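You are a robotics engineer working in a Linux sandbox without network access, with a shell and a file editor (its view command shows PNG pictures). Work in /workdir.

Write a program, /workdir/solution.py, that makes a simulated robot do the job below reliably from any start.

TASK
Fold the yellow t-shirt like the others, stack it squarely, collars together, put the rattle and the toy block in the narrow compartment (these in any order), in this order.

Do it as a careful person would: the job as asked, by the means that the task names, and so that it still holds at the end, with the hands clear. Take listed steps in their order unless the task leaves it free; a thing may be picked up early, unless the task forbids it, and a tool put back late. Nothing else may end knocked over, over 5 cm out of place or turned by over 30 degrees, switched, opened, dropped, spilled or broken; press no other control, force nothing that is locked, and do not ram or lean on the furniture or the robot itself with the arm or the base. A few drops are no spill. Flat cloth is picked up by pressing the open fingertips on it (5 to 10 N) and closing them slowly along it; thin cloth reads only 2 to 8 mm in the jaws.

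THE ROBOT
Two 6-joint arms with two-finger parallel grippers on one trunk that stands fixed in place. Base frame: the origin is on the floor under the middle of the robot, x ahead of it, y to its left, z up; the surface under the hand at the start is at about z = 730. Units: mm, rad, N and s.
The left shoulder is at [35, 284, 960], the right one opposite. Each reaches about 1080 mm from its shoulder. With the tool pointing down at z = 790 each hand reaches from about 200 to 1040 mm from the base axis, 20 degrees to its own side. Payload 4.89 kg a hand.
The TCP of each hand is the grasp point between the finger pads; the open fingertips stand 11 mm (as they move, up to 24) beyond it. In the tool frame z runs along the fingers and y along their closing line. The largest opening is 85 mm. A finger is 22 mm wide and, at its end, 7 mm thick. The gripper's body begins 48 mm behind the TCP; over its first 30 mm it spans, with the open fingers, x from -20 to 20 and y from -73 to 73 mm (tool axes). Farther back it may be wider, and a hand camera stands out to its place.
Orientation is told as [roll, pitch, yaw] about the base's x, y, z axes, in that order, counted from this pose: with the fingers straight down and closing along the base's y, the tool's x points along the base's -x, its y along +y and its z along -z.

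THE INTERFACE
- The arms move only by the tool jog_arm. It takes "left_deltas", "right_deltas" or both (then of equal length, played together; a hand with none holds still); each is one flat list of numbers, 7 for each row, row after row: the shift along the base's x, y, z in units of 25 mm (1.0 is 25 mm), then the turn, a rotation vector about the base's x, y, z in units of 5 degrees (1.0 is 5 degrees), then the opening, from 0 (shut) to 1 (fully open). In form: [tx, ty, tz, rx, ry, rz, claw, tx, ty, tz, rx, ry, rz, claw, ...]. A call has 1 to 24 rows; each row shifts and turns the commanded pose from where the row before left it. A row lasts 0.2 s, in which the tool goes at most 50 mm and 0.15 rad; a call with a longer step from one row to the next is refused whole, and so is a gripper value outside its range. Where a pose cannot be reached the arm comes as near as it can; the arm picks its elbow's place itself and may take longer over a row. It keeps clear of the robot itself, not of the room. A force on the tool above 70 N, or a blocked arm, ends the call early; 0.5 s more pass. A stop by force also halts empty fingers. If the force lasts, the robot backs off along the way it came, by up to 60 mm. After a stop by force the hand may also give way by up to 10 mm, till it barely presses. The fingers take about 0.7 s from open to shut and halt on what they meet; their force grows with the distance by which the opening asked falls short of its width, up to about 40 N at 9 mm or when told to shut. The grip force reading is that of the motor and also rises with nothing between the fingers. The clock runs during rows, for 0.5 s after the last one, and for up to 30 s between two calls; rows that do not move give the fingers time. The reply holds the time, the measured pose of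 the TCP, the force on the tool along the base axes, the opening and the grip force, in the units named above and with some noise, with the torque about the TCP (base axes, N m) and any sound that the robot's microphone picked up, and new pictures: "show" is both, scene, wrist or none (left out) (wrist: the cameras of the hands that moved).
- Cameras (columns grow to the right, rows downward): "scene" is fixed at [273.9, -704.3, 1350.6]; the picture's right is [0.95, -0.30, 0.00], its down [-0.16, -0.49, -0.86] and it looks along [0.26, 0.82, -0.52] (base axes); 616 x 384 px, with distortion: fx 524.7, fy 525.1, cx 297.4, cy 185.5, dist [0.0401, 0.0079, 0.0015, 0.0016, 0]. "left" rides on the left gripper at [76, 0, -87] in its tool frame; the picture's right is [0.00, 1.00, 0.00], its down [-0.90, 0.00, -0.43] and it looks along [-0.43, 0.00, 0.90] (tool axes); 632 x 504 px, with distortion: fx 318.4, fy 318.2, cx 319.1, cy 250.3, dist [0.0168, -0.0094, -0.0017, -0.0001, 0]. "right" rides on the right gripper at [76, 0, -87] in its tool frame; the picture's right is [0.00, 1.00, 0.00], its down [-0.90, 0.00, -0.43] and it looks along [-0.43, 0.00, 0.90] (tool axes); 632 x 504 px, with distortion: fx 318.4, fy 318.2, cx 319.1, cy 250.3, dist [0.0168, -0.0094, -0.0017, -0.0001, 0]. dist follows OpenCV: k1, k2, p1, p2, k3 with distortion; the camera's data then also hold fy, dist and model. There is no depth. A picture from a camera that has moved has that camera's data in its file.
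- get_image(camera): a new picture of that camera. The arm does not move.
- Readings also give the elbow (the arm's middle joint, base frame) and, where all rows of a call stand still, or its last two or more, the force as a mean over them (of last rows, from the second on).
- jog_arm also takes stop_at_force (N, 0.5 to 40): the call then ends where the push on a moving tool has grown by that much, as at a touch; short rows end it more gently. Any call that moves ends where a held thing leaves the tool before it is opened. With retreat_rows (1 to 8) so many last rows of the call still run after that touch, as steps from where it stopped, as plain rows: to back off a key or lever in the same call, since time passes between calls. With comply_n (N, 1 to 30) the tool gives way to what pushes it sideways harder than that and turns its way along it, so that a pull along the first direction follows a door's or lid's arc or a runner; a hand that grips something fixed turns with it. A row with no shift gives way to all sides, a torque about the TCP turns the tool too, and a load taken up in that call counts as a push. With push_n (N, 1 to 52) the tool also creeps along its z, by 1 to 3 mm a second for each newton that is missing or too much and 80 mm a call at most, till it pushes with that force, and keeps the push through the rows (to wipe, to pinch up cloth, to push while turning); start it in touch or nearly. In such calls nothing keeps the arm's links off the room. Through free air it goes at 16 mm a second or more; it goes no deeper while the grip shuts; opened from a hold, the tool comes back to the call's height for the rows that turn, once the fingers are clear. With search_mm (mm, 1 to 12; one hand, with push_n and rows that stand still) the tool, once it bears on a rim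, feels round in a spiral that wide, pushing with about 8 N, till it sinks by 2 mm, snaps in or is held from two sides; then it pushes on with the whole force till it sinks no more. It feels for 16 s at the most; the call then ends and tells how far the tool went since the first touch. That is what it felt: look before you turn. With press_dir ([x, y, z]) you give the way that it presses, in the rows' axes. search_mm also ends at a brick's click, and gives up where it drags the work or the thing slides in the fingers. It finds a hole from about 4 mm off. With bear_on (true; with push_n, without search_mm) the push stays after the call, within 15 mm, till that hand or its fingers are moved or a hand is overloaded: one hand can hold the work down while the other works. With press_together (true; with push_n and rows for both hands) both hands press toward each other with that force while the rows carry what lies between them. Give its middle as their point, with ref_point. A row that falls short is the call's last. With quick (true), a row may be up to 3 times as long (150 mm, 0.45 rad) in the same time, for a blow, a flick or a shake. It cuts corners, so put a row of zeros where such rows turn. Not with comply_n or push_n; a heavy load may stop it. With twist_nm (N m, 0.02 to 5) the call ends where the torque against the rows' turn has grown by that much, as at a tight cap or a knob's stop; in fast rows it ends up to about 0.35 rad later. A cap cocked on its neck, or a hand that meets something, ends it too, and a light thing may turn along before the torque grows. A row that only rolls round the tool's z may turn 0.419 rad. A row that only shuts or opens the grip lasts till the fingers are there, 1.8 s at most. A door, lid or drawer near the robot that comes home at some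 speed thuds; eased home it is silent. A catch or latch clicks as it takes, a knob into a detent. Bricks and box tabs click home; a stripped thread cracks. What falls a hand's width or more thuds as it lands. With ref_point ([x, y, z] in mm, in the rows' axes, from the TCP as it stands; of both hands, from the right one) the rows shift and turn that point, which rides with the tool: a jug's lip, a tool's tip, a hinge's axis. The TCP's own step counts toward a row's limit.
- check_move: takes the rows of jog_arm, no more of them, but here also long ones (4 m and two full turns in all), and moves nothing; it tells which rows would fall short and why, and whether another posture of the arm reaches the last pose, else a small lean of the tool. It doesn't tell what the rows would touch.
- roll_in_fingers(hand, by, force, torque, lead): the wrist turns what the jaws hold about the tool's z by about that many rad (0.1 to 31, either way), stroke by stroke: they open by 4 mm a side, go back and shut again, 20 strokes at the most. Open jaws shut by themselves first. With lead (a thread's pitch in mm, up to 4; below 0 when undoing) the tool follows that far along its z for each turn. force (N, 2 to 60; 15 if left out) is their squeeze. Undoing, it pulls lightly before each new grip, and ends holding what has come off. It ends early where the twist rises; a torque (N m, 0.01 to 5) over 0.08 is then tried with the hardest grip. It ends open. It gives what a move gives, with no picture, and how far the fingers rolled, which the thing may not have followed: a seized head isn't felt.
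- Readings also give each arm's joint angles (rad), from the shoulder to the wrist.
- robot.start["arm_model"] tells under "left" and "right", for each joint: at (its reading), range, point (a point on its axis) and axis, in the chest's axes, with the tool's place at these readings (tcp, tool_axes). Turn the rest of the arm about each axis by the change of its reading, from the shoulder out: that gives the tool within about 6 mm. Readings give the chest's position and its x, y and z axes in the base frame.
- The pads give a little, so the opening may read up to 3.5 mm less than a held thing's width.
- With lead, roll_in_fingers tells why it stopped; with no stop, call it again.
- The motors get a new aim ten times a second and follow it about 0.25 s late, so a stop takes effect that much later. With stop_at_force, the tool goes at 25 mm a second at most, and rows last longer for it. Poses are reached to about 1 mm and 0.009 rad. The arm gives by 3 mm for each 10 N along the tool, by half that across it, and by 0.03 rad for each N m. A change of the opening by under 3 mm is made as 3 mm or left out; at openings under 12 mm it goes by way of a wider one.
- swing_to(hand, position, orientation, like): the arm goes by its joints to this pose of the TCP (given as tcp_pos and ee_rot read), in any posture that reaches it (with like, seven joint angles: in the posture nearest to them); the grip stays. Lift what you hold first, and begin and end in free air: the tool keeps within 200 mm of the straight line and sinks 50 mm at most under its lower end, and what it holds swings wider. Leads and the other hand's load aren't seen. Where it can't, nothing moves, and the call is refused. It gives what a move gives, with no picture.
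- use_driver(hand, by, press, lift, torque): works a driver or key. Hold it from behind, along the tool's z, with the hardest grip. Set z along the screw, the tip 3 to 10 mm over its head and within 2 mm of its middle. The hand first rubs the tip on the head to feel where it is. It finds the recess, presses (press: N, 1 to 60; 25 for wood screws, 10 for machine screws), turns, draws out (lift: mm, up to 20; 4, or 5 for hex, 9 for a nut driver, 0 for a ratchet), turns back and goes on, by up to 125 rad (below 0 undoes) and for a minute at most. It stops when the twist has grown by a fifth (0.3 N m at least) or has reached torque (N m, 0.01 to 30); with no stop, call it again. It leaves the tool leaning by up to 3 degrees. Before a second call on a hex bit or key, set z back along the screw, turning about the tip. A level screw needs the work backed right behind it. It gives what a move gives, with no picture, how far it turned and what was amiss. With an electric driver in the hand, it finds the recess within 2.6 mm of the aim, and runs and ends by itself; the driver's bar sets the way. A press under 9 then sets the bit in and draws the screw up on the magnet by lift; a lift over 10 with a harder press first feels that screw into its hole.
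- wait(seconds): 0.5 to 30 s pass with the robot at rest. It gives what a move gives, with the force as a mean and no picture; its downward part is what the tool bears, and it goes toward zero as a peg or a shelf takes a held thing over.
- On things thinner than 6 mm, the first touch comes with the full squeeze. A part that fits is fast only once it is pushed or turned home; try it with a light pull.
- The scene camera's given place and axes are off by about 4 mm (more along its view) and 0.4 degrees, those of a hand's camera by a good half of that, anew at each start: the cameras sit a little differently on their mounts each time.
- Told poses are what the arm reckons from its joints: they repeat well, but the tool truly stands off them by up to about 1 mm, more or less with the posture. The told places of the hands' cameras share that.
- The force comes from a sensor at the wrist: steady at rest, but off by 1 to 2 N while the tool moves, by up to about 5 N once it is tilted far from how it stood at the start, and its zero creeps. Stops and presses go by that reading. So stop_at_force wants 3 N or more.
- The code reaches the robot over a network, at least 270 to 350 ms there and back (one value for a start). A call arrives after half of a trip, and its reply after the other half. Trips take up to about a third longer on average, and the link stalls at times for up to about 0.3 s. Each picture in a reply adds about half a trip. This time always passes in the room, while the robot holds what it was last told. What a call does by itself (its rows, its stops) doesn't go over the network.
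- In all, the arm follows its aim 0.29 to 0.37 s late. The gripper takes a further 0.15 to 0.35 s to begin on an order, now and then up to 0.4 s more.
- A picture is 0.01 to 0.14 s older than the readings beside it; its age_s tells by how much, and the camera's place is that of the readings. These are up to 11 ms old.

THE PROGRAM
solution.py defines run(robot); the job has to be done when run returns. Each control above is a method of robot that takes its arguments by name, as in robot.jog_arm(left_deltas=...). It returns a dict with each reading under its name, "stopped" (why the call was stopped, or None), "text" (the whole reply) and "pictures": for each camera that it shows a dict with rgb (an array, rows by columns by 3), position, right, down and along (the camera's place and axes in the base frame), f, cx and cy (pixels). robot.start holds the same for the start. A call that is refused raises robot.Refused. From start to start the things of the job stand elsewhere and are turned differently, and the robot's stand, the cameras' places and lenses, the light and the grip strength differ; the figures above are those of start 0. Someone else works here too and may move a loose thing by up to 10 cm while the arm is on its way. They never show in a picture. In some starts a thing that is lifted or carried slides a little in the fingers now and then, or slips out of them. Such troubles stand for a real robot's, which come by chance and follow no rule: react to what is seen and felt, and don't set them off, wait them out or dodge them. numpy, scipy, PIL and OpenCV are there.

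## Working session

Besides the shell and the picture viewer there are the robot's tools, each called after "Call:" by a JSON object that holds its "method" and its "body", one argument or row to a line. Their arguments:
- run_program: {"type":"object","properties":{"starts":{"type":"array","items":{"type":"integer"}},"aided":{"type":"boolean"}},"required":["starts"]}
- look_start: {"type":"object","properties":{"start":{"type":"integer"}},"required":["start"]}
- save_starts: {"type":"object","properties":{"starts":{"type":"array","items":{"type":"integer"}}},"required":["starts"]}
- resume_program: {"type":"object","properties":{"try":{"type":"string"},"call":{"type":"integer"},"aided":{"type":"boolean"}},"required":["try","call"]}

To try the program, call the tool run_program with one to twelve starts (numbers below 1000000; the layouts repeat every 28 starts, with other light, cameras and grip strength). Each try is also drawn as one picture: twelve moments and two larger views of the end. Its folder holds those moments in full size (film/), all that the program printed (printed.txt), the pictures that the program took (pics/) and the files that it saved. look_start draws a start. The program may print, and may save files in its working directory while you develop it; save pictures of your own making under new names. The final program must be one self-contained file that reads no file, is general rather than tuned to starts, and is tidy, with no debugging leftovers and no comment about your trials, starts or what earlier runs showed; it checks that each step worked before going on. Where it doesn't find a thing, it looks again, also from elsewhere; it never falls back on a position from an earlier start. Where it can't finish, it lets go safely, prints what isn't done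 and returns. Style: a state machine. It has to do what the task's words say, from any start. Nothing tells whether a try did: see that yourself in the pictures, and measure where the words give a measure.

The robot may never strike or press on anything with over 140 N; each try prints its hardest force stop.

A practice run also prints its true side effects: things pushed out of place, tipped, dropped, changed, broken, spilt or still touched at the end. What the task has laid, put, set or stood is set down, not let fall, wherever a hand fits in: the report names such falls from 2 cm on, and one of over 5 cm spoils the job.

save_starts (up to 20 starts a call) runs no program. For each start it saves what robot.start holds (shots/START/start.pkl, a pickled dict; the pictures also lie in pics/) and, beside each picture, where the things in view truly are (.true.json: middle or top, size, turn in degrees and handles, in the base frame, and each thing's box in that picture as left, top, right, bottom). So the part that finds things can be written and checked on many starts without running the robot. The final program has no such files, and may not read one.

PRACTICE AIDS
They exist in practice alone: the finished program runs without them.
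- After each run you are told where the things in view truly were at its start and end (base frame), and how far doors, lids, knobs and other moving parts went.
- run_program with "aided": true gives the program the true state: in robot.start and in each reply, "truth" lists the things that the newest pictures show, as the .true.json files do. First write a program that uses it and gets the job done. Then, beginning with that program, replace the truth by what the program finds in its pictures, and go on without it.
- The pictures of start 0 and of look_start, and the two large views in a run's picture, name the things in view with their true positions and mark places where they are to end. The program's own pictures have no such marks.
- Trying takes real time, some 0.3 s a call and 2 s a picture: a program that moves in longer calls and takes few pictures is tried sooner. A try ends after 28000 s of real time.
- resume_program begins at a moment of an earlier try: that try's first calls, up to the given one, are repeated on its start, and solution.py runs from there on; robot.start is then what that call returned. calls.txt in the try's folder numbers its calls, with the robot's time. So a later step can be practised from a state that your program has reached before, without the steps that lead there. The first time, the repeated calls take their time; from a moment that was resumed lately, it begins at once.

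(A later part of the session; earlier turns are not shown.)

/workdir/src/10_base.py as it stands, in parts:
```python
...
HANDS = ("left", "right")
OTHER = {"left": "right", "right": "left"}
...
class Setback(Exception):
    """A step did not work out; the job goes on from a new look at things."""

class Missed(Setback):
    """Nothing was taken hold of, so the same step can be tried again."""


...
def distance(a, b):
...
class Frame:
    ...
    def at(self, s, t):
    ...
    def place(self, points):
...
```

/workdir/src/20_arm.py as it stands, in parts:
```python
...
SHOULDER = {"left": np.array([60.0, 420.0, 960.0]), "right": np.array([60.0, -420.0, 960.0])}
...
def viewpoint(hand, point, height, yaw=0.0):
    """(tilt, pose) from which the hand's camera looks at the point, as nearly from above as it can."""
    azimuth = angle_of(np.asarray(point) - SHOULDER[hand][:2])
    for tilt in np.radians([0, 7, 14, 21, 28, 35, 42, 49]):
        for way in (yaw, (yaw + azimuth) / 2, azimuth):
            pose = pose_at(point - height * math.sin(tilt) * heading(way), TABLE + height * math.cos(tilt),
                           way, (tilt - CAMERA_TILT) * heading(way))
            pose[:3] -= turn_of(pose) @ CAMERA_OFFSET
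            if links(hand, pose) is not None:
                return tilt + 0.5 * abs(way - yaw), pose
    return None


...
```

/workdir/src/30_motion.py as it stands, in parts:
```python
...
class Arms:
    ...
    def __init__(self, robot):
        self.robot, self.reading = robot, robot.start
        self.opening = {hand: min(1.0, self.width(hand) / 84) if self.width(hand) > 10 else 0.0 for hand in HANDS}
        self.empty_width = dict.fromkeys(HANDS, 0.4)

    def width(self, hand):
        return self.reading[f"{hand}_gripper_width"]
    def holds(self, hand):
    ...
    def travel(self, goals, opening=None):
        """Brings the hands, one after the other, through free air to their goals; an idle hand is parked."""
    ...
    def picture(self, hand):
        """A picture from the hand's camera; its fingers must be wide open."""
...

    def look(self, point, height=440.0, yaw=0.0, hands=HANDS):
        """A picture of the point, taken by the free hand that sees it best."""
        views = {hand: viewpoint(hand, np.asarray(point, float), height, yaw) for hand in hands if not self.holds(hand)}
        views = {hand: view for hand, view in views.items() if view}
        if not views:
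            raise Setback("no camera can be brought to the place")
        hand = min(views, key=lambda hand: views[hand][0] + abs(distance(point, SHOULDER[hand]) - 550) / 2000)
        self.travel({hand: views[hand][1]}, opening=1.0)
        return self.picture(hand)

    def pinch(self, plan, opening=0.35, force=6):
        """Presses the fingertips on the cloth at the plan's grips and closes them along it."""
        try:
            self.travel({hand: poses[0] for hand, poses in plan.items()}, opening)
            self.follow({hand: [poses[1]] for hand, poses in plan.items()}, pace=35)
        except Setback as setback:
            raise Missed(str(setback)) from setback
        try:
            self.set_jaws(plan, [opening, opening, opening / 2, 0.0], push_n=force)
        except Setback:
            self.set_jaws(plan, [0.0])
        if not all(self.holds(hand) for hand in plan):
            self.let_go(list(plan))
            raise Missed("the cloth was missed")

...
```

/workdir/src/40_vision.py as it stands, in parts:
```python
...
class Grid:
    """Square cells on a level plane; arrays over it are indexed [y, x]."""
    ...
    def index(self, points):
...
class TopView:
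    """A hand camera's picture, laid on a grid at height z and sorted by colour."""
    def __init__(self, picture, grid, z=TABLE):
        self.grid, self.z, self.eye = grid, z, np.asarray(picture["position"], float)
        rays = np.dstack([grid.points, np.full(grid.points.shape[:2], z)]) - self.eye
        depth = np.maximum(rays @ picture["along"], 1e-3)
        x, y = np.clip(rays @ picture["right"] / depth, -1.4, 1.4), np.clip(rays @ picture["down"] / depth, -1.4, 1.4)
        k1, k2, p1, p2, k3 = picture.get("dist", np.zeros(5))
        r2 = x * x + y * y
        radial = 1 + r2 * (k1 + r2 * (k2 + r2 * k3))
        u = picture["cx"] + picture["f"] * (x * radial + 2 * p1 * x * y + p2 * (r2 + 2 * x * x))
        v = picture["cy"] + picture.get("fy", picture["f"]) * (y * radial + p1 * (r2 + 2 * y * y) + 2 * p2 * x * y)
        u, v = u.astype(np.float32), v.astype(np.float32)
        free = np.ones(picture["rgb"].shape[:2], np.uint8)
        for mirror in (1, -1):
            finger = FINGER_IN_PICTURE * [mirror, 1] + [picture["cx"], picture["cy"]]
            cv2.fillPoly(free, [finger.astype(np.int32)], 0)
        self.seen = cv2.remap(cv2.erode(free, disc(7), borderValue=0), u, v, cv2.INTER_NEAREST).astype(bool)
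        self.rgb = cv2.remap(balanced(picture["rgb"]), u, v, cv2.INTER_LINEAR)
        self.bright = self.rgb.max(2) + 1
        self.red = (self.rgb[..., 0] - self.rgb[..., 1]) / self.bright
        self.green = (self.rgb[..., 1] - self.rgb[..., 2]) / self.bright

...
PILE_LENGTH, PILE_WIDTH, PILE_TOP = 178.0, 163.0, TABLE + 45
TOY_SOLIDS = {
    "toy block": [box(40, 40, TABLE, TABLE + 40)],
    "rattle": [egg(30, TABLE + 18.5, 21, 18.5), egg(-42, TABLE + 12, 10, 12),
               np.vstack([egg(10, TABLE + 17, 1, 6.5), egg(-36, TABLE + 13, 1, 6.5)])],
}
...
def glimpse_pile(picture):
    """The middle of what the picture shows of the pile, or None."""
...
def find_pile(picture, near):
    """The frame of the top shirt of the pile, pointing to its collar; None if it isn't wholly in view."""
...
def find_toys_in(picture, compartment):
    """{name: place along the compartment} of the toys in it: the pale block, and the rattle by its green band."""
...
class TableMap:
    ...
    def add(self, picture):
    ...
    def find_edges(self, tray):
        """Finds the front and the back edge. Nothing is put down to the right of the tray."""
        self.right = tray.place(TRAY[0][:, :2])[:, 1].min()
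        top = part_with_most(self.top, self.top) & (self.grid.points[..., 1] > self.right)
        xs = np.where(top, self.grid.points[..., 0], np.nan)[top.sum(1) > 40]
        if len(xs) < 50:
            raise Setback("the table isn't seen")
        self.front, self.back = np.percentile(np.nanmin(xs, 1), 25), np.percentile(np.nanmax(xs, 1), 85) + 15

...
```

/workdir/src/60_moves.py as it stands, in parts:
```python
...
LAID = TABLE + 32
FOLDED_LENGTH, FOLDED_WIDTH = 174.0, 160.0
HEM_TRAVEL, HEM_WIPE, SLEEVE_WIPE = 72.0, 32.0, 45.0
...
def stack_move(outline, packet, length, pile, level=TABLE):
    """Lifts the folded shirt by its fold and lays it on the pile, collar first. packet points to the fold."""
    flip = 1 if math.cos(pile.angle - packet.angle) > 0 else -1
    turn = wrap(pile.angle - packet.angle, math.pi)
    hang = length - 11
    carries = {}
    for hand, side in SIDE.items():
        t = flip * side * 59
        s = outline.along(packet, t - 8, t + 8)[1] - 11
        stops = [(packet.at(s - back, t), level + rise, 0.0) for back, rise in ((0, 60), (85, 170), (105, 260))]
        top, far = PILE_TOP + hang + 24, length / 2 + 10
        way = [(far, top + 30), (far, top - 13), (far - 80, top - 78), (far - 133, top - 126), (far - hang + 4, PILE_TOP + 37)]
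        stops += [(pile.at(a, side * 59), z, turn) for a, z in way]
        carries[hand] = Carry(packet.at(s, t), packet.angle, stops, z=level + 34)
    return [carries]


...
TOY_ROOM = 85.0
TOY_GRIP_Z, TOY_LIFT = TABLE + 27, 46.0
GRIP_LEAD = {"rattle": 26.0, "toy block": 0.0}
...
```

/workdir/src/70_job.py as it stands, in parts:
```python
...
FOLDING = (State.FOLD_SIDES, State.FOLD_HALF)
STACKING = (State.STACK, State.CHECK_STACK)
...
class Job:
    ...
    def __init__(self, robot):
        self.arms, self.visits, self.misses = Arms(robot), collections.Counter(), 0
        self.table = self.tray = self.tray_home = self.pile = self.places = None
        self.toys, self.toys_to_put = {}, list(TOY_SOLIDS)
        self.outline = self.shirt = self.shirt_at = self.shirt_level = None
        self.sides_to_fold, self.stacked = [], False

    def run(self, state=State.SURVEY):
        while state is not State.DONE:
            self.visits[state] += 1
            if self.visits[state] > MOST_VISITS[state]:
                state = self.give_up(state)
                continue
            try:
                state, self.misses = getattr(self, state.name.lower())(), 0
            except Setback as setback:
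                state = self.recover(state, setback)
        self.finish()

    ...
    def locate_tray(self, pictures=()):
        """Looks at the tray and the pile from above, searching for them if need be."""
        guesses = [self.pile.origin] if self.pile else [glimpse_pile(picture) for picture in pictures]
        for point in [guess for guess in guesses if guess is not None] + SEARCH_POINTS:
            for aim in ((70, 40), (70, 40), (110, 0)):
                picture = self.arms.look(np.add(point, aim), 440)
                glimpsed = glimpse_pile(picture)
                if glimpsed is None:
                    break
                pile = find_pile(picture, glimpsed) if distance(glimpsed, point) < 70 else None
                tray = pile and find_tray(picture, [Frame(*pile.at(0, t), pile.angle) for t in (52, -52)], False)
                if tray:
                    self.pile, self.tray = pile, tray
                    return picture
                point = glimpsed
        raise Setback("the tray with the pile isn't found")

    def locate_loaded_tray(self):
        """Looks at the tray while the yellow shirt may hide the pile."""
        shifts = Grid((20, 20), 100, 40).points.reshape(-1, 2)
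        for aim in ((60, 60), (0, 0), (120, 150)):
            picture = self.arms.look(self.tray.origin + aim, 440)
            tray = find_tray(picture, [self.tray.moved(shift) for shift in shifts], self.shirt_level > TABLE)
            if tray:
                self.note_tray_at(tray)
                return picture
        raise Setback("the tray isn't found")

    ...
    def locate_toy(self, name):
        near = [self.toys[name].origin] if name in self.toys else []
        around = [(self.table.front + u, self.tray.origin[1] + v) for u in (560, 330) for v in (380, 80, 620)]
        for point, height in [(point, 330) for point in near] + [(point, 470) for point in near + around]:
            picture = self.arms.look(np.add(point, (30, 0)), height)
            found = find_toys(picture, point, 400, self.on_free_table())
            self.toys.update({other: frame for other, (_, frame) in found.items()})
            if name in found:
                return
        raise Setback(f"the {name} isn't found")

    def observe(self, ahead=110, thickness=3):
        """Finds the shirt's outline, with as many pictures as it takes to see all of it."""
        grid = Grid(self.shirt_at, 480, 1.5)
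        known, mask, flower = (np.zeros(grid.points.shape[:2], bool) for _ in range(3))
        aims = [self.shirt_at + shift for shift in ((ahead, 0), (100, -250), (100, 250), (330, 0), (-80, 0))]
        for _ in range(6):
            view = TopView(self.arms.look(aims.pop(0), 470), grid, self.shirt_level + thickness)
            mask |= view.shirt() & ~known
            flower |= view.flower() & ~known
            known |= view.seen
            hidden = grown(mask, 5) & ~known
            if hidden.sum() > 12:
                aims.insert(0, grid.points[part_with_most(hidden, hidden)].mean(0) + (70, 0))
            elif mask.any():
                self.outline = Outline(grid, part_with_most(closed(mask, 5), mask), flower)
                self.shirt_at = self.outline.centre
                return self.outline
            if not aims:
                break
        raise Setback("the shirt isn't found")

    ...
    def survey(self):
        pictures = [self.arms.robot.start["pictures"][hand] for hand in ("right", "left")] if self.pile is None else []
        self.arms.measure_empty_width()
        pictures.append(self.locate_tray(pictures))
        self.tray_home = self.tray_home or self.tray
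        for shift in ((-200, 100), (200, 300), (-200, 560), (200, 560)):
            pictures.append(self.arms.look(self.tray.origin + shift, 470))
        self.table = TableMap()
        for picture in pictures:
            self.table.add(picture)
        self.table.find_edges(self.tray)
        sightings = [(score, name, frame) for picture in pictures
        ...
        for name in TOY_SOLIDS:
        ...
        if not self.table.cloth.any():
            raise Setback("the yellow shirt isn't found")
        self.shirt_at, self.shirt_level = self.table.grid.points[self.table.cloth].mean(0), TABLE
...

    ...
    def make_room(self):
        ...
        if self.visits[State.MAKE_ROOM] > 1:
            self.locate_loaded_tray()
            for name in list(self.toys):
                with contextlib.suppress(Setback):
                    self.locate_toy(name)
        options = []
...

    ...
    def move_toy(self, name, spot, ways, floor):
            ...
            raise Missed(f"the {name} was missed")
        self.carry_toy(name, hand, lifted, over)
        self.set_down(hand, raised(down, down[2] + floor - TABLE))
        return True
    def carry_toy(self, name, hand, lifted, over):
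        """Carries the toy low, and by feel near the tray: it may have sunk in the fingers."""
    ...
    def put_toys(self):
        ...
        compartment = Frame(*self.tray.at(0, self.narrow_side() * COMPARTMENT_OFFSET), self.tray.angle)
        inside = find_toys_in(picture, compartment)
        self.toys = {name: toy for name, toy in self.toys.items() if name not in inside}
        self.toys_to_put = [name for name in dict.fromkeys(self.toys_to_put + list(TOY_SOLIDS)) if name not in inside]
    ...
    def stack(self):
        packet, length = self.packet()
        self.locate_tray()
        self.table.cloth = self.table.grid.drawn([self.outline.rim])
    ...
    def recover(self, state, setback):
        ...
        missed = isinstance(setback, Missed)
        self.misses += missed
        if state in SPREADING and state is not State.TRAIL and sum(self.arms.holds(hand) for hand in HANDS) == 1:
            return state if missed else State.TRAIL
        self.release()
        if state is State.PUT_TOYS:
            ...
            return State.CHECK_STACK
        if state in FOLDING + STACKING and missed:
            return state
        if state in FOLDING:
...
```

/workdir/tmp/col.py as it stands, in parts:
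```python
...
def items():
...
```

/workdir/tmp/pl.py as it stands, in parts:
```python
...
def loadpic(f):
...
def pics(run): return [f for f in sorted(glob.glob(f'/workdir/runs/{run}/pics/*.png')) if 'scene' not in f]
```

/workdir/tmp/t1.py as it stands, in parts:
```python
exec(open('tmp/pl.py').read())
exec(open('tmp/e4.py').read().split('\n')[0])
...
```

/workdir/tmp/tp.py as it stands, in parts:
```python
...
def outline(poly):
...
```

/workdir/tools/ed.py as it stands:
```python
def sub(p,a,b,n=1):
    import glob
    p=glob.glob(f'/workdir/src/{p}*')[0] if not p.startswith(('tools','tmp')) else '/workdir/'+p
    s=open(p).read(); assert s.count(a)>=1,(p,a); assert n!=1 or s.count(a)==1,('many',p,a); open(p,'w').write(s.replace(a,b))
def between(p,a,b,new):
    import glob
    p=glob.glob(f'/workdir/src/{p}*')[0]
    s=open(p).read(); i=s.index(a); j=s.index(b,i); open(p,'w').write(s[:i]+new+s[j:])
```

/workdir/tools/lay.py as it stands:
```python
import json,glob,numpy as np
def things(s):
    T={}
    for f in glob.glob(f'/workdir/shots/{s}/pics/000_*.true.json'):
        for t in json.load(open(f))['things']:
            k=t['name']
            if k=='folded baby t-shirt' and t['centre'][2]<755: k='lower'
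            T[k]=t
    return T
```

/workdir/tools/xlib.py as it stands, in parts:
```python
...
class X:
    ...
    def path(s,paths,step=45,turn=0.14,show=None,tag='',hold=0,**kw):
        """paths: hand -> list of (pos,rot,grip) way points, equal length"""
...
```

```bash
cd /workdir; cp solution.py bak/sol_038.py; for r in runs/038_*; do echo $r $(grep -h '^==' $r/log.txt | awk '{printf "%s ", substr($2,1,6)}'); grep -h 'RESULT\|squared\|!!' $r/log.txt | cut -c1-120; done; cat tools/oc.py; tools/oc.py 0.62 125 'o*check_stack*,vL*,vF*' runs/038_*
```

```text
runs/038_start420 SURVEY MAKE_R INSPEC HANG SPREAD INSPEC LAY_FL INSPEC FOLD_S FOLD_S FOLD_H STACK SMOOTH CHECK_ RETURN PUT_TO PUT_TO PUT_TO PUT_TO
    squared  (F(475 9 -10) 351.9 152.2)
    squared  (F(389 22 -7) 173.8 152.4)
    squared  (F(696 -250 171) 184.4 163.3)
RESULT edges [-3. -7.  5. -4.] turn -3.7
  !! Missed the toy block was missed | line 1379
runs/038_start422 SURVEY MAKE_R INSPEC HANG SPREAD INSPEC LAY_FL INSPEC FOLD_S FOLD_S FOLD_H STACK SMOOTH CHECK_ RETURN PUT_TO PUT_TO PUT_TO
    squared  (F(488 40 -1) 354.5 153.9)
    squared  (F(405 43 -1) 172.5 153.0)
    squared  (F(695 -355 174) 183.0 166.5)
RESULT edges [ 0. -3.  7. -0.] turn -1.4
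runs/038_start423 SURVEY MAKE_R INSPEC HANG SPREAD INSPEC LAY_FL INSPEC FOLD_S FOLD_S FOLD_H STACK SMOOTH CHECK_ RETURN PUT_TO PUT_TO PUT_TO
    squared  (F(631 -91 -1) 347.8 151.9)
    squared  (F(550 -91 0) 170.2 151.7)
    squared  (F(857 -279 182) 180.8 165.2)
RESULT edges [  2. -10.   9.  -4.] turn -6.9
runs/038_start424 SURVEY MAKE_R INSPEC HANG SPREAD INSPEC LAY_FL INSPEC FOLD_S FOLD_S FOLD_H STACK SMOOTH CHECK_ RETURN PUT_TO PUT_TO PUT_TO PUT_TO PUT_TO
    squared  (F(583 -86 -0) 351.0 147.6)
    squared  (F(505 -89 2) 171.0 151.9)
    squared  (F(810 -208 185) 186.7 161.6)
RESULT edges [ 1. -7. 13. -5.] turn -4.0
  !! Missed the toy block was missed | line 1379
  !! Setback a move was stopped: stopped in row 5 (left hand): the held thing left the tool; the commanded pose is now t
runs/038_start425 SURVEY MAKE_R INSPEC HANG SPREAD INSPEC LAY_FL INSPEC FOLD_S FOLD_S FOLD_H STACK SMOOTH CHECK_ RETURN RETURN PUT_TO PUT_TO PUT_TO PUT_TO
    squared  (F(636 60 -0) 350.7 160.5)
    squared  (F(548 58 3) 176.7 159.9)
    squared  (F(731 -244 197) 183.3 161.9)
RESULT edges [-2.  4.  3.  3.] turn -0.6
runs/038_start426 SURVEY MAKE_R INSPEC HANG SPREAD INSPEC LAY_FL INSPEC FOLD_S FOLD_S FOLD_H STACK SMOOTH CHECK_ RETURN RETURN PUT_TO PUT_TO PUT_TO PUT_TO
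    squared  (F(589 51 -2) 349.4 155.0)
    squared  (F(496 52 -5) 174.8 155.1)
    squared  (F(687 -283 176) 187.2 165.9)
RESULT edges [ 5. -7. 13. -3.] turn -3.6
runs/038_start428 SURVEY MAKE_R INSPEC HANG SPREAD INSPEC LAY_FL INSPEC FOLD_S FOLD_S FOLD_H STACK SMOOTH CHECK_ RETURN PUT_TO PUT_TO PUT_TO
    squared  (F(524 -120 -2) 354.6 150.7)
    squared  (F(438 -119 0) 173.1 151.5)
    squared  (F(741 -287 167) 186.1 162.0)
RESULT edges [ 4. -7. 12. -4.] turn -4.9
runs/038_start429 SURVEY MAKE_R INSPEC HANG SPREAD INSPEC LAY_FL INSPEC FOLD_S FOLD_S FOLD_H STACK SMOOTH CHECK_ RETURN PUT_TO PUT_TO PUT_TO
    squared  (F(438 -163 1) 349.1 146.2)
    squared  (F(353 -164 3) 172.8 146.7)
    squared  (F(675 -387 179) 184.1 155.4)
RESULT edges [ 2. -1.  6. -6.] turn -3.3
runs/038_start430 SURVEY MAKE_R INSPEC HANG SPREAD INSPEC LAY_FL INSPEC FOLD_S FOLD_S FOLD_H STACK SMOOTH CHECK_ RETURN RETURN PUT_TO PUT_TO PUT_TO PUT_TO
    squared  (F(684 34 1) 352.7 157.0)
    squared  (F(602 35 1) 171.9 155.6)
    squared  (F(758 -299 173) 182.6 163.4)
RESULT edges [ 6. -2. 12. -2.] turn -2.3
runs/038_start431 SURVEY MAKE_R INSPEC HANG SPREAD INSPEC LAY_FL INSPEC FOLD_S FOLD_S FOLD_H STACK SMOOTH CHECK_ RETURN PUT_TO PUT_TO PUT_TO
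    squared  (F(443 130 -5) 357.4 158.9)
    squared  (F(357 136 -5) 175.1 156.4)
    squared  (F(686 -242 186) 184.7 175.9)
RESULT edges [  4. -11.  13.   1.] turn -2.8
runs/038_start433 SURVEY MAKE_R INSPEC HANG SPREAD INSPEC LAY_FL INSPEC FOLD_S FOLD_S FOLD_H STACK SMOOTH CHECK_ RETURN RETURN PUT_TO PUT_TO PUT_TO PUT_TO
    squared  (F(637 54 -1) 350.6 148.4)
    squared  (F(550 58 -3) 176.2 148.3)
    squared  (F(729 -265 176) 190.2 162.3)
RESULT edges [-2. -3. 13. -3.] turn -6.0
runs/038_start434 SURVEY MAKE_R INSPEC HANG SPREAD INSPEC LAY_FL INSPEC FOLD_S FOLD_S FOLD_H STACK SMOOTH CHECK_ RETURN PUT_TO PUT_TO PUT_TO
    squared  (F(439 -6 -0) 351.6 144.9)
    squared  (F(349 -7 3) 176.1 145.9)
    squared  (F(657 -211 188) 189.2 160.7)
RESULT edges [ -1. -10.  13.  -8.] turn -5.5
#!/usr/bin/env python3
# oc.py scale crop pattern run...  : centre crops of observations, one row per run
import sys,glob,cv2,numpy as np,os
sc=float(sys.argv[1]);c=int(sys.argv[2]);pat=sys.argv[3];rows=[]
for r in sys.argv[4:]:
    ims=[]
    for f in sorted(sum((glob.glob(f'/workdir/runs/{r}/{p}') for p in pat.split(',')),[])):
        im=cv2.imread(f);h=im.shape[0]//2;im=im[max(0,h-c):h+c,max(0,h-c):h+c] if c else im
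        im=cv2.resize(im,None,fx=sc,fy=sc,interpolation=cv2.INTER_AREA if sc<1 else cv2.INTER_CUBIC)
        cv2.putText(im,r.split('start')[1]+' '+os.path.basename(f)[:7],(2,11),0,0.4,(255,255,255),1);ims.append(im)
    if ims: rows.append(np.hstack(ims))
W=max(r.shape[1] for r in rows);rows=[cv2.copyMakeBorder(r,0,0,0,W-r.shape[1],0) for r in rows]
n=max(1,1800//W)
while len(rows)%n: rows.append(rows[0]*0)
cv2.imwrite('/workdir/tmp/a.png',np.vstack([np.hstack(rows[i:i+n]) for i in range(0,len(rows),n)]))Traceback (most recent call last):
  File "/workdir/tools/oc.py", line 12, in <module>
    W=max(r.shape[1] for r in rows);rows=[cv2.copyMakeBorder(r,0,0,0,W-r.shape[1],0) for r in rows]
ValueError: max() iterable argument is empty
```

```bash
cd /workdir; tools/oc.py 1.45 100 'o*check_stack*' $(cd runs; ls -d 038_*); cp tmp/a.png tmp/b.png; tools/oc.py 0.9 0 'vL*' $(cd runs; ls -d 038_*)
```

```text
(no output)
```

View /workdir/tmp/b.png

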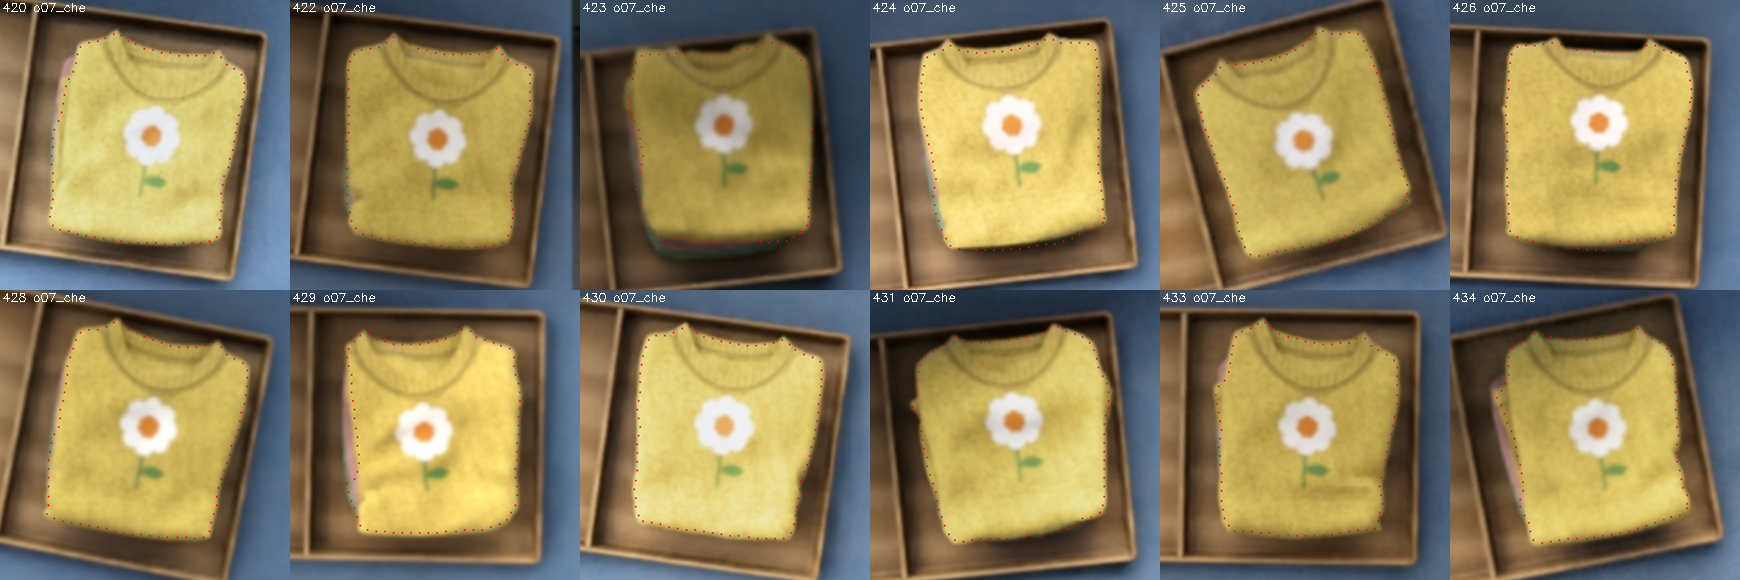

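View /workdir/tmp/a.png

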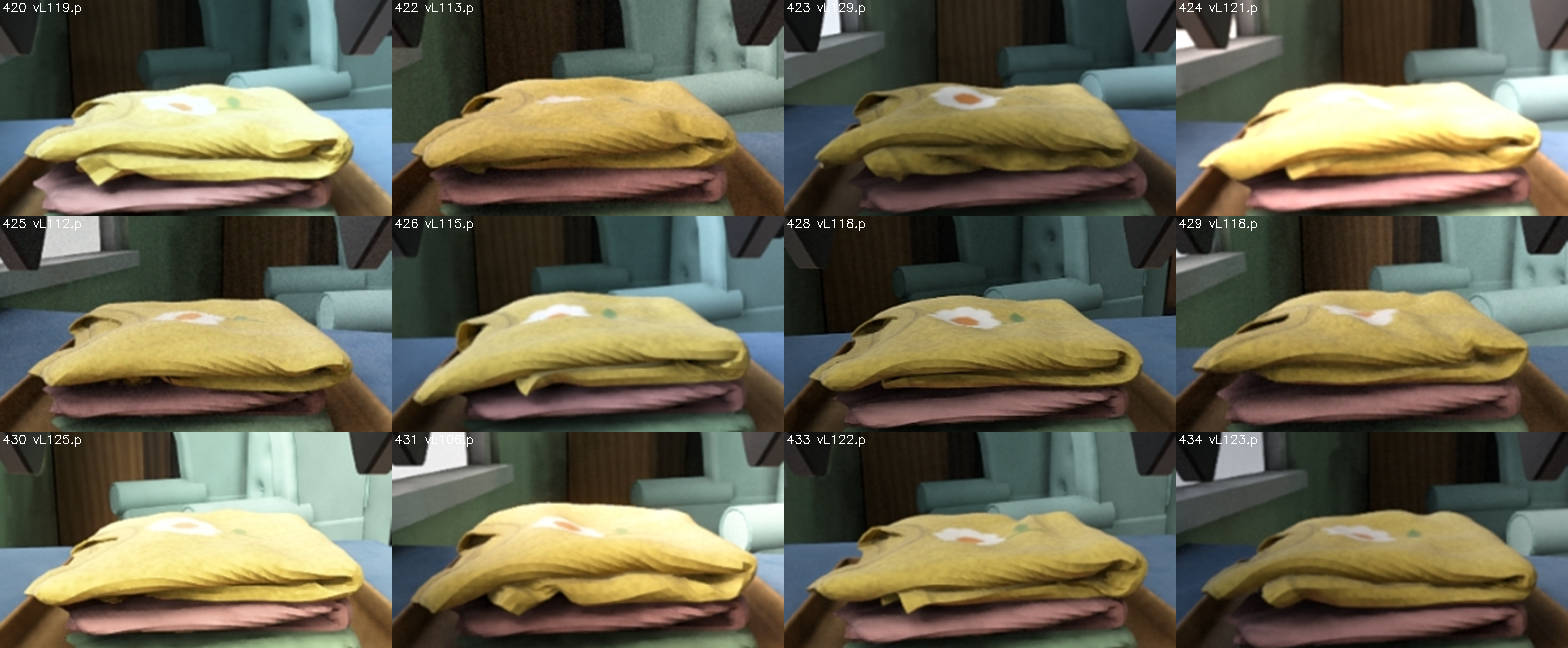

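```bash
cd /workdir; cat tmp/pl.py; cat > tmp/t2.py <<'E'
exec(open('tmp/pl.py').read())
import re,sys
rows=[]
for run in ('038_start431','038_start422','038_start426'):
    ps=pics(run)
    best=None
    for f in ps:
        p=loadpic(f) if isinstance(f,str) else f
        g=glimpse_pile(p)
        if g is None: continue
        fr=find_pile(p,g)
        if fr is None: continue
        d=distance(p['position'],fr.origin)
        if best is None or d<best[0]: best=(d,p,fr)
    d,p,fr=best
    v=TopView(p,Grid(fr.origin,130,0.5),PILE_TOP-6);im=v.rgb.astype(np.uint8)[:,:,::-1].copy()
    cv2.polylines(im,[v.grid.index(fr.place([(-89,-81.5),(89,-81.5),(89,81.5),(-89,81.5)])).round().astype(np.int32)],True,(0,255,255),1)
    rows.append(im.transpose(1,0,2)[::-1,::-1])
cv2.imwrite('tmp/a.png',np.hstack(rows))
E
python3 tmp/t2.py
```

```text
import glob,json,cv2,numpy as np,os
exec(''.join(open(f).read() for f in sorted(glob.glob('/workdir/src/[1-7]0_*.py'))))
def loadpic(f):
    j=json.load(open(f[:-4]+'.json'));p={k:(np.array(v) if isinstance(v,list) else v) for k,v in j.items()}
    p['rgb']=cv2.imread(f)[:,:,::-1].copy();return p
def pics(run): return [f for f in sorted(glob.glob(f'/workdir/runs/{run}/pics/*.png')) if 'scene' not in f]
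```

View /workdir/tmp/a.png

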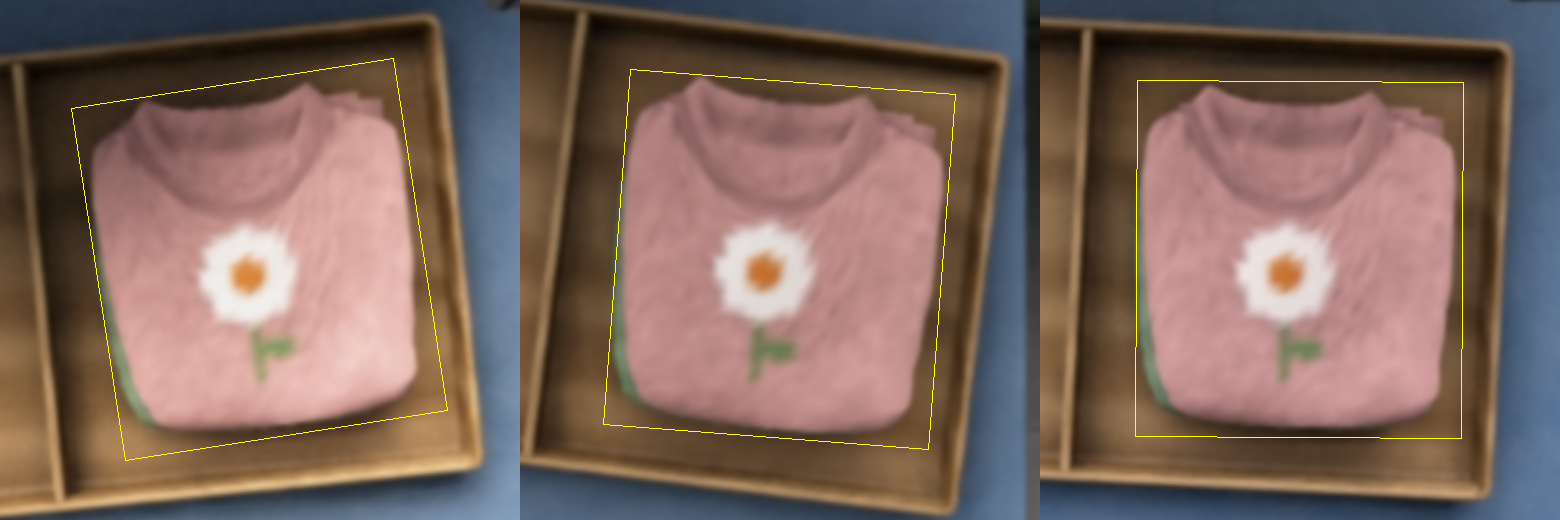

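```bash
cd /workdir; python3 - <<'E'
import sys; sys.path.insert(0,'tools')
from ed import *
sub('60','FOLDED_LENGTH, FOLDED_WIDTH = 174.0, 160.0','FOLDED_LENGTH, FOLDED_WIDTH = 170.0, 160.0')
sub('60','length / 2 + 10\n','length / 2 + 5\n')
sub('60','stops += [(pile.at(a, side * 59), z, turn) for a, z in way]','stops += [(pile.at(a, side * 59 + 3), z, turn) for a, z in way]')
sub('60','TABLE + 27, 46.0','TABLE + 27, 44.0')
sub('10','''class Missed(Setback):''','''class NotFound(Setback):
    """The pictures don't show the thing, so the other hand's camera gets its turn."""


class Missed(Setback):''')
for a in ('"the tray with the pile isn\'t found"','"the tray isn\'t found"','f"the {name} isn\'t found"','"the shirt isn\'t found"','"the yellow shirt isn\'t found"'):
    sub('70','Setback('+a,'NotFound('+a)
sub('40','Setback("the table isn\'t seen")','NotFound("the table isn\'t seen")')
between('30','    def look(self','    def pinch(','''    def look(self, point, height=440.0):
        """A picture of the point, taken by the free hand that sees it best, or by the other if that saw too little."""
        views = {hand: viewpoint(hand, np.asarray(point, float), height) for hand in HANDS if not self.holds(hand)}
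        costs = {hand: view[0] + abs(distance(point, SHOULDER[hand]) - 550) / 2000 + 0.6 * (hand == self.doubted_camera)
                 for hand, view in views.items() if view}
        if not costs:
            raise Setback("no camera can be brought to the place")
        self.last_camera = hand = min(costs, key=costs.get)
        self.travel({hand: views[hand][1]}, opening=1.0)
        return self.picture(hand)

''')
sub('30','''        self.empty_width = dict.fromkeys(HANDS, 0.4)
''','''        self.empty_width = dict.fromkeys(HANDS, 0.4)
        self.last_camera = self.doubted_camera = None
''')
E
grep -n "viewpoint\|\.look(" src/*.py | cut -c1-170
```

```text
src/20_arm.py:141:def viewpoint(hand, point, height, yaw=0.0):
src/30_motion.py:115:        views = {hand: viewpoint(hand, np.asarray(point, float), height) for hand in HANDS if not self.holds(hand)}
src/70_job.py:41:                picture = self.arms.look(np.add(point, aim), 440)
src/70_job.py:57:            picture = self.arms.look(self.tray.origin + aim, 440)
src/70_job.py:87:            picture = self.arms.look(np.add(point, (30, 0)), height)
src/70_job.py:100:            view = TopView(self.arms.look(aims.pop(0), 470), grid, self.shirt_level + thickness)
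src/70_job.py:131:            pictures.append(self.arms.look(self.tray.origin + shift, 470))
```

```bash
cd /workdir; python3 - <<'E'
import sys; sys.path.insert(0,'tools')
from ed import *
sub('30','self.last_camera = self.doubted_camera = None','self.doubted_camera = None')
sub('30','self.last_camera = hand = min','hand = min')
sub('30','taken by the free hand that sees it best, or by the other if that saw too little.','taken by the free hand that sees it best, unless its camera is in doubt.')
sub('20','def viewpoint(hand, point, height, yaw=0.0):','def viewpoint(hand, point, height):')
sub('20','for way in (yaw, (yaw + azimuth) / 2, azimuth):','for way in (0.0, azimuth / 2, azimuth):')
sub('20','0.5 * abs(way - yaw)','0.5 * abs(way)')
sub('10',"so the other hand's camera gets its turn.","so the next look is taken with another camera.")
sub('70','''                state, self.misses = getattr(self, state.name.lower())(), 0
''','''                state = getattr(self, state.name.lower())()
                self.misses, self.arms.doubted_camera = 0, None
''')
sub('70','''        self.misses += missed
''','''        self.misses += missed
        if isinstance(setback, NotFound):
            self.arms.doubted_camera = OTHER.get(self.arms.doubted_camera, "right")
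''')
sub('70','''self.toys, self.toys_to_put = {}, list(TOY_SOLIDS)''','''self.toys, self.toys_to_put, self.toys_carried = {}, list(TOY_SOLIDS), set()''')
sub('70','''        self.carry_toy(name, hand, lifted, over)
''','''        self.toys_carried.add(name)
        self.carry_toy(name, hand, lifted, over)
''')
sub('70','''        inside = find_toys_in(picture, compartment)
''','''        inside = {name: s for name, s in find_toys_in(picture, compartment).items() if name in self.toys_carried}
''')
sub('70','''        packet, length = self.packet()
        if not self.outline.shows_print''','''        self.locate_loaded_tray()
        packet, length = self.packet()
        if not self.outline.shows_print''')
E
python3 tmp/tp.py 2>&1 | cut -c1-200 | tail -30
```

```text
Traceback (most recent call last):
  File "/workdir/tmp/tp.py", line 51, in <module>
    if j.put_toys() is State.DONE:break
       ~~~~~~~~~~^^
  File "<string>", line 1377, in put_toys
AttributeError: 'Job' object has no attribute 'toys_carried'
```

```bash
cd /workdir; python3 - <<'E'
import sys; sys.path.insert(0,'tools')
from ed import *
sub('70','''        if state in FOLDING + STACKING and missed:
''','''        if state in FOLDING + STACKING and missed or state in STACKING and isinstance(setback, NotFound):
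''')
E
cat tmp/tp.py
```

```text
import sys;sys.path.insert(0,'tools')
from lay import *
import pickle,time,glob
exec(''.join(open(f).read() for f in sorted(glob.glob('src/[1-7]0_*.py'))))
Frame.__repr__ = lambda f: '(%.0f %.0f %.0f)' % (*f.origin, math.degrees(f.angle))
def outline(poly):
    g=Grid(poly.mean(0),400,1.5);m=cv2.fillPoly(np.zeros(g.points.shape[:2],np.uint8),[g.index(poly).round().astype(np.int32)],1)>0
    return Outline(g,m,m&False)
def make(s):
    T=things(s);j=Job.__new__(Job);j.visits=collections.Counter();j.misses=0;j.shirt_level=TABLE;hx,hy=T['baby t-shirt']['centre'][:2]
    F=188+50*round((hx-128-188)/50)
    py=T['square plate']['centre'][1] if 'square plate' in T else T['napkin']['centre'][1]-8 if 'napkin' in T else {7:890,27:890,22:540,24:540}[s]
    p=T['folded baby t-shirt'];j.pile=Frame(*p['centre'][:2],rad(p['yaw']+90))
    j.tray=j.tray_home=Frame(*T['gift tray']['centre'][:2],rad(T['gift tray']['yaw']+90)) if 'gift tray' in T else Frame(*j.pile.at(0,52),j.pile.angle)
    j.toys={n:Frame(*T[n]['centre'][:2],rad(T[n]['yaw']-90)) for n in TOY_SOLIDS}
    t=j.table=TableMap();X,Y=t.grid.points[...,0]-F,t.grid.points[...,1]-py
    t.bare=(X>0)&(X<700)&(Y>-990)&~((abs(X-125)<85)&(Y>-85))&~((X>257)&(Y>-107))&~((X>480)&(Y>-135))&~t.under(j.tray)
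    t.top=t.bare;t.cloth=np.hypot(*(t.grid.points-[hx,hy]).transpose(2,0,1))<100
    t.find_edges(j.tray);t.settle(j.tray,j.toys.values());j.F=F;j.heap=np.array([hx,hy]);j.B=np.array(T['baby t-shirt']['own_corners'][1][:2])
    return j
def c(p): return '--' if not p else '%.1f'%p[0]
def fake_move(j):
    def mv(name,spot,ways,floor):
        p=j.plan_toy(name,spot,ways,j.toys)
        if p:
            (h,ps),=p[1].items();j.o+=' %s:%s%s>%s'%(name[-5:-3],h[0],c(p),spot.round().astype(int));j.toys[name]=Frame(*spot,j.toys[name].angle+ps[3][3]-ps[2][3])
        return bool(p)
    j.move_toy=mv
    def sl(g):
        j.o+=' SLIDE%s'%(g.origin-j.tray.origin).round();j.pile=j.pile_with(g);j.tray=g
    j.slide_tray=sl;j.locate_tray=lambda:None;j.locate_toy=lambda n:None
for s in [int(a) for a in sys.argv[1:]] or range(28):
    t0=time.time();j=make(s);j.o='';fake_move(j)
    try:
        j.make_room();P=j.places;W=P['flat']
        j.o+=' | W%s'%W.moved((-j.F,0))
        j.o+=' hang '+c(best_plan([{'right':trail_move('right',j.B+18*heading(rad(55)),rad(55),j.heap,P['trail'])}]))
        here=pose_at(P['trail'].at(0,-200),770,rad(-48));g=P['trail'].at(60,185)
        held=spread_move('right',here[:2],here[3]+math.pi/2,380,P['spread']).from_grip('right',here)
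        j.o+=' spr '+c(held and agree({'right':[(held[0],[here,here]+held[1])],'left':spread_move('left',g,rad(-125),380,P['spread']).ways('left')}))
        G=Frame(*P['spread'].at(-190,105),P['spread'].angle-rad(38-75)+rad(-0))
        G=Frame(*P['spread'].at(-185,100),P['spread'].angle+rad(-37))
        j.o+=' lay '+c(best_plan(lay_flat_move(G,W)))
        o=outline(W.place(PATTERN))
        j.o+=' sides '+c(best_plan(side_fold_move(o,W,-1)))+' '+c(best_plan(side_fold_move(o,W,1)))
        o=outline(W.place([(0,-80),(346,-76),(346,76),(0,80)]));j.o+=' half '+c(best_plan(half_fold_move(o,o.squared(W)[0])))
        j.outline=o=outline(W.place([(0,-80),(178,-80),(178,80),(0,80)]));pk,L,_=o.squared(W);j.packet=lambda:(pk,L);j.shirt_level=TABLE
        j.lay_on_pile=lambda a,b,p:setattr(j,'o',j.o+' stack '+c(best_plan(stack_move(o,a,b,p))))
        j.stack();j.table.cloth[:]=False;j.return_tray();j.toys_to_put=list(TOY_SOLIDS);IN={};find_toys_in=lambda a,c:(IN.update({n:c.local(f.origin)[0] for n,f in j.toys.items() if (abs(c.local(f.origin))<(110,20)).all()}),IN)[1];j.locate_loaded_tray=lambda:None
        for k in range(5):
            if j.put_toys() is State.DONE:break
    except Setback as e: j.o+=' !!'+str(e)
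    print(s,j.F,j.o.replace('. ',' ').replace('.]',']'),'%.0fs'%(time.time()-t0),flush=True)
```

```bash
cd /workdir; sed -i 's/j.misses=0;/j.misses=0;j.toys_carried=set(TOY_SOLIDS);/' tmp/tp.py; python3 tmp/tp.py 2>&1 | grep -o '^[0-9]* [0-9]*\|half [-0-9.]*\|stack [-0-9.]*\|!!.*' | tr '\n' ' '; tools/build.py max=HANG:4,LAY_FLAT:5,SURVEY:4,PUT_TOYS:10,TRAIL:3,STACK:3,FOLD_SIDES:6,INSPECT:9,MAKE_ROOM:4,CHECK_STACK:3,RETURN_TRAY:4 extra=tmp/e4.py
```

```text
0 288 half 0.6 stack 1.0 1 488 half 0.6 stack 2.5 2 288 half 0.6 stack 1.8 3 438 half 0.6 stack 2.1 4 388 half 0.6 stack 1.4 5 438 half 0.6 stack 1.0 6 388 half 0.6 stack 1.0 7 288 half 0.6 stack 0.1 8 338 half 0.6 stack 1.7 9 238 half 0.7 stack 1.5 10 488 half 0.6 stack 1.8 11 238 half 0.6 stack 0.5 12 338 half 0.6 stack 0.7 13 438 half 0.6 stack 1.1 14 238 half 0.6 stack 0.1 15 288 half 0.6 stack 0.5 16 188 half 0.6 stack 0.6 17 188 half 0.6 stack 0.6 18 388 half 0.6 stack 2.2 19 488 half 0.6 stack 1.9 20 188 half 0.6 stack 0.6 21 388 half 0.6 stack 2.8 22 188 half 0.7 stack 0.1 23 388 half 0.6 stack 0.4 24 288 half 0.6 stack 0.5 25 388 half 0.6 stack 1.0 26 388 half 0.6 stack 0.5 27 288 half 0.9 stack 0.1 
```

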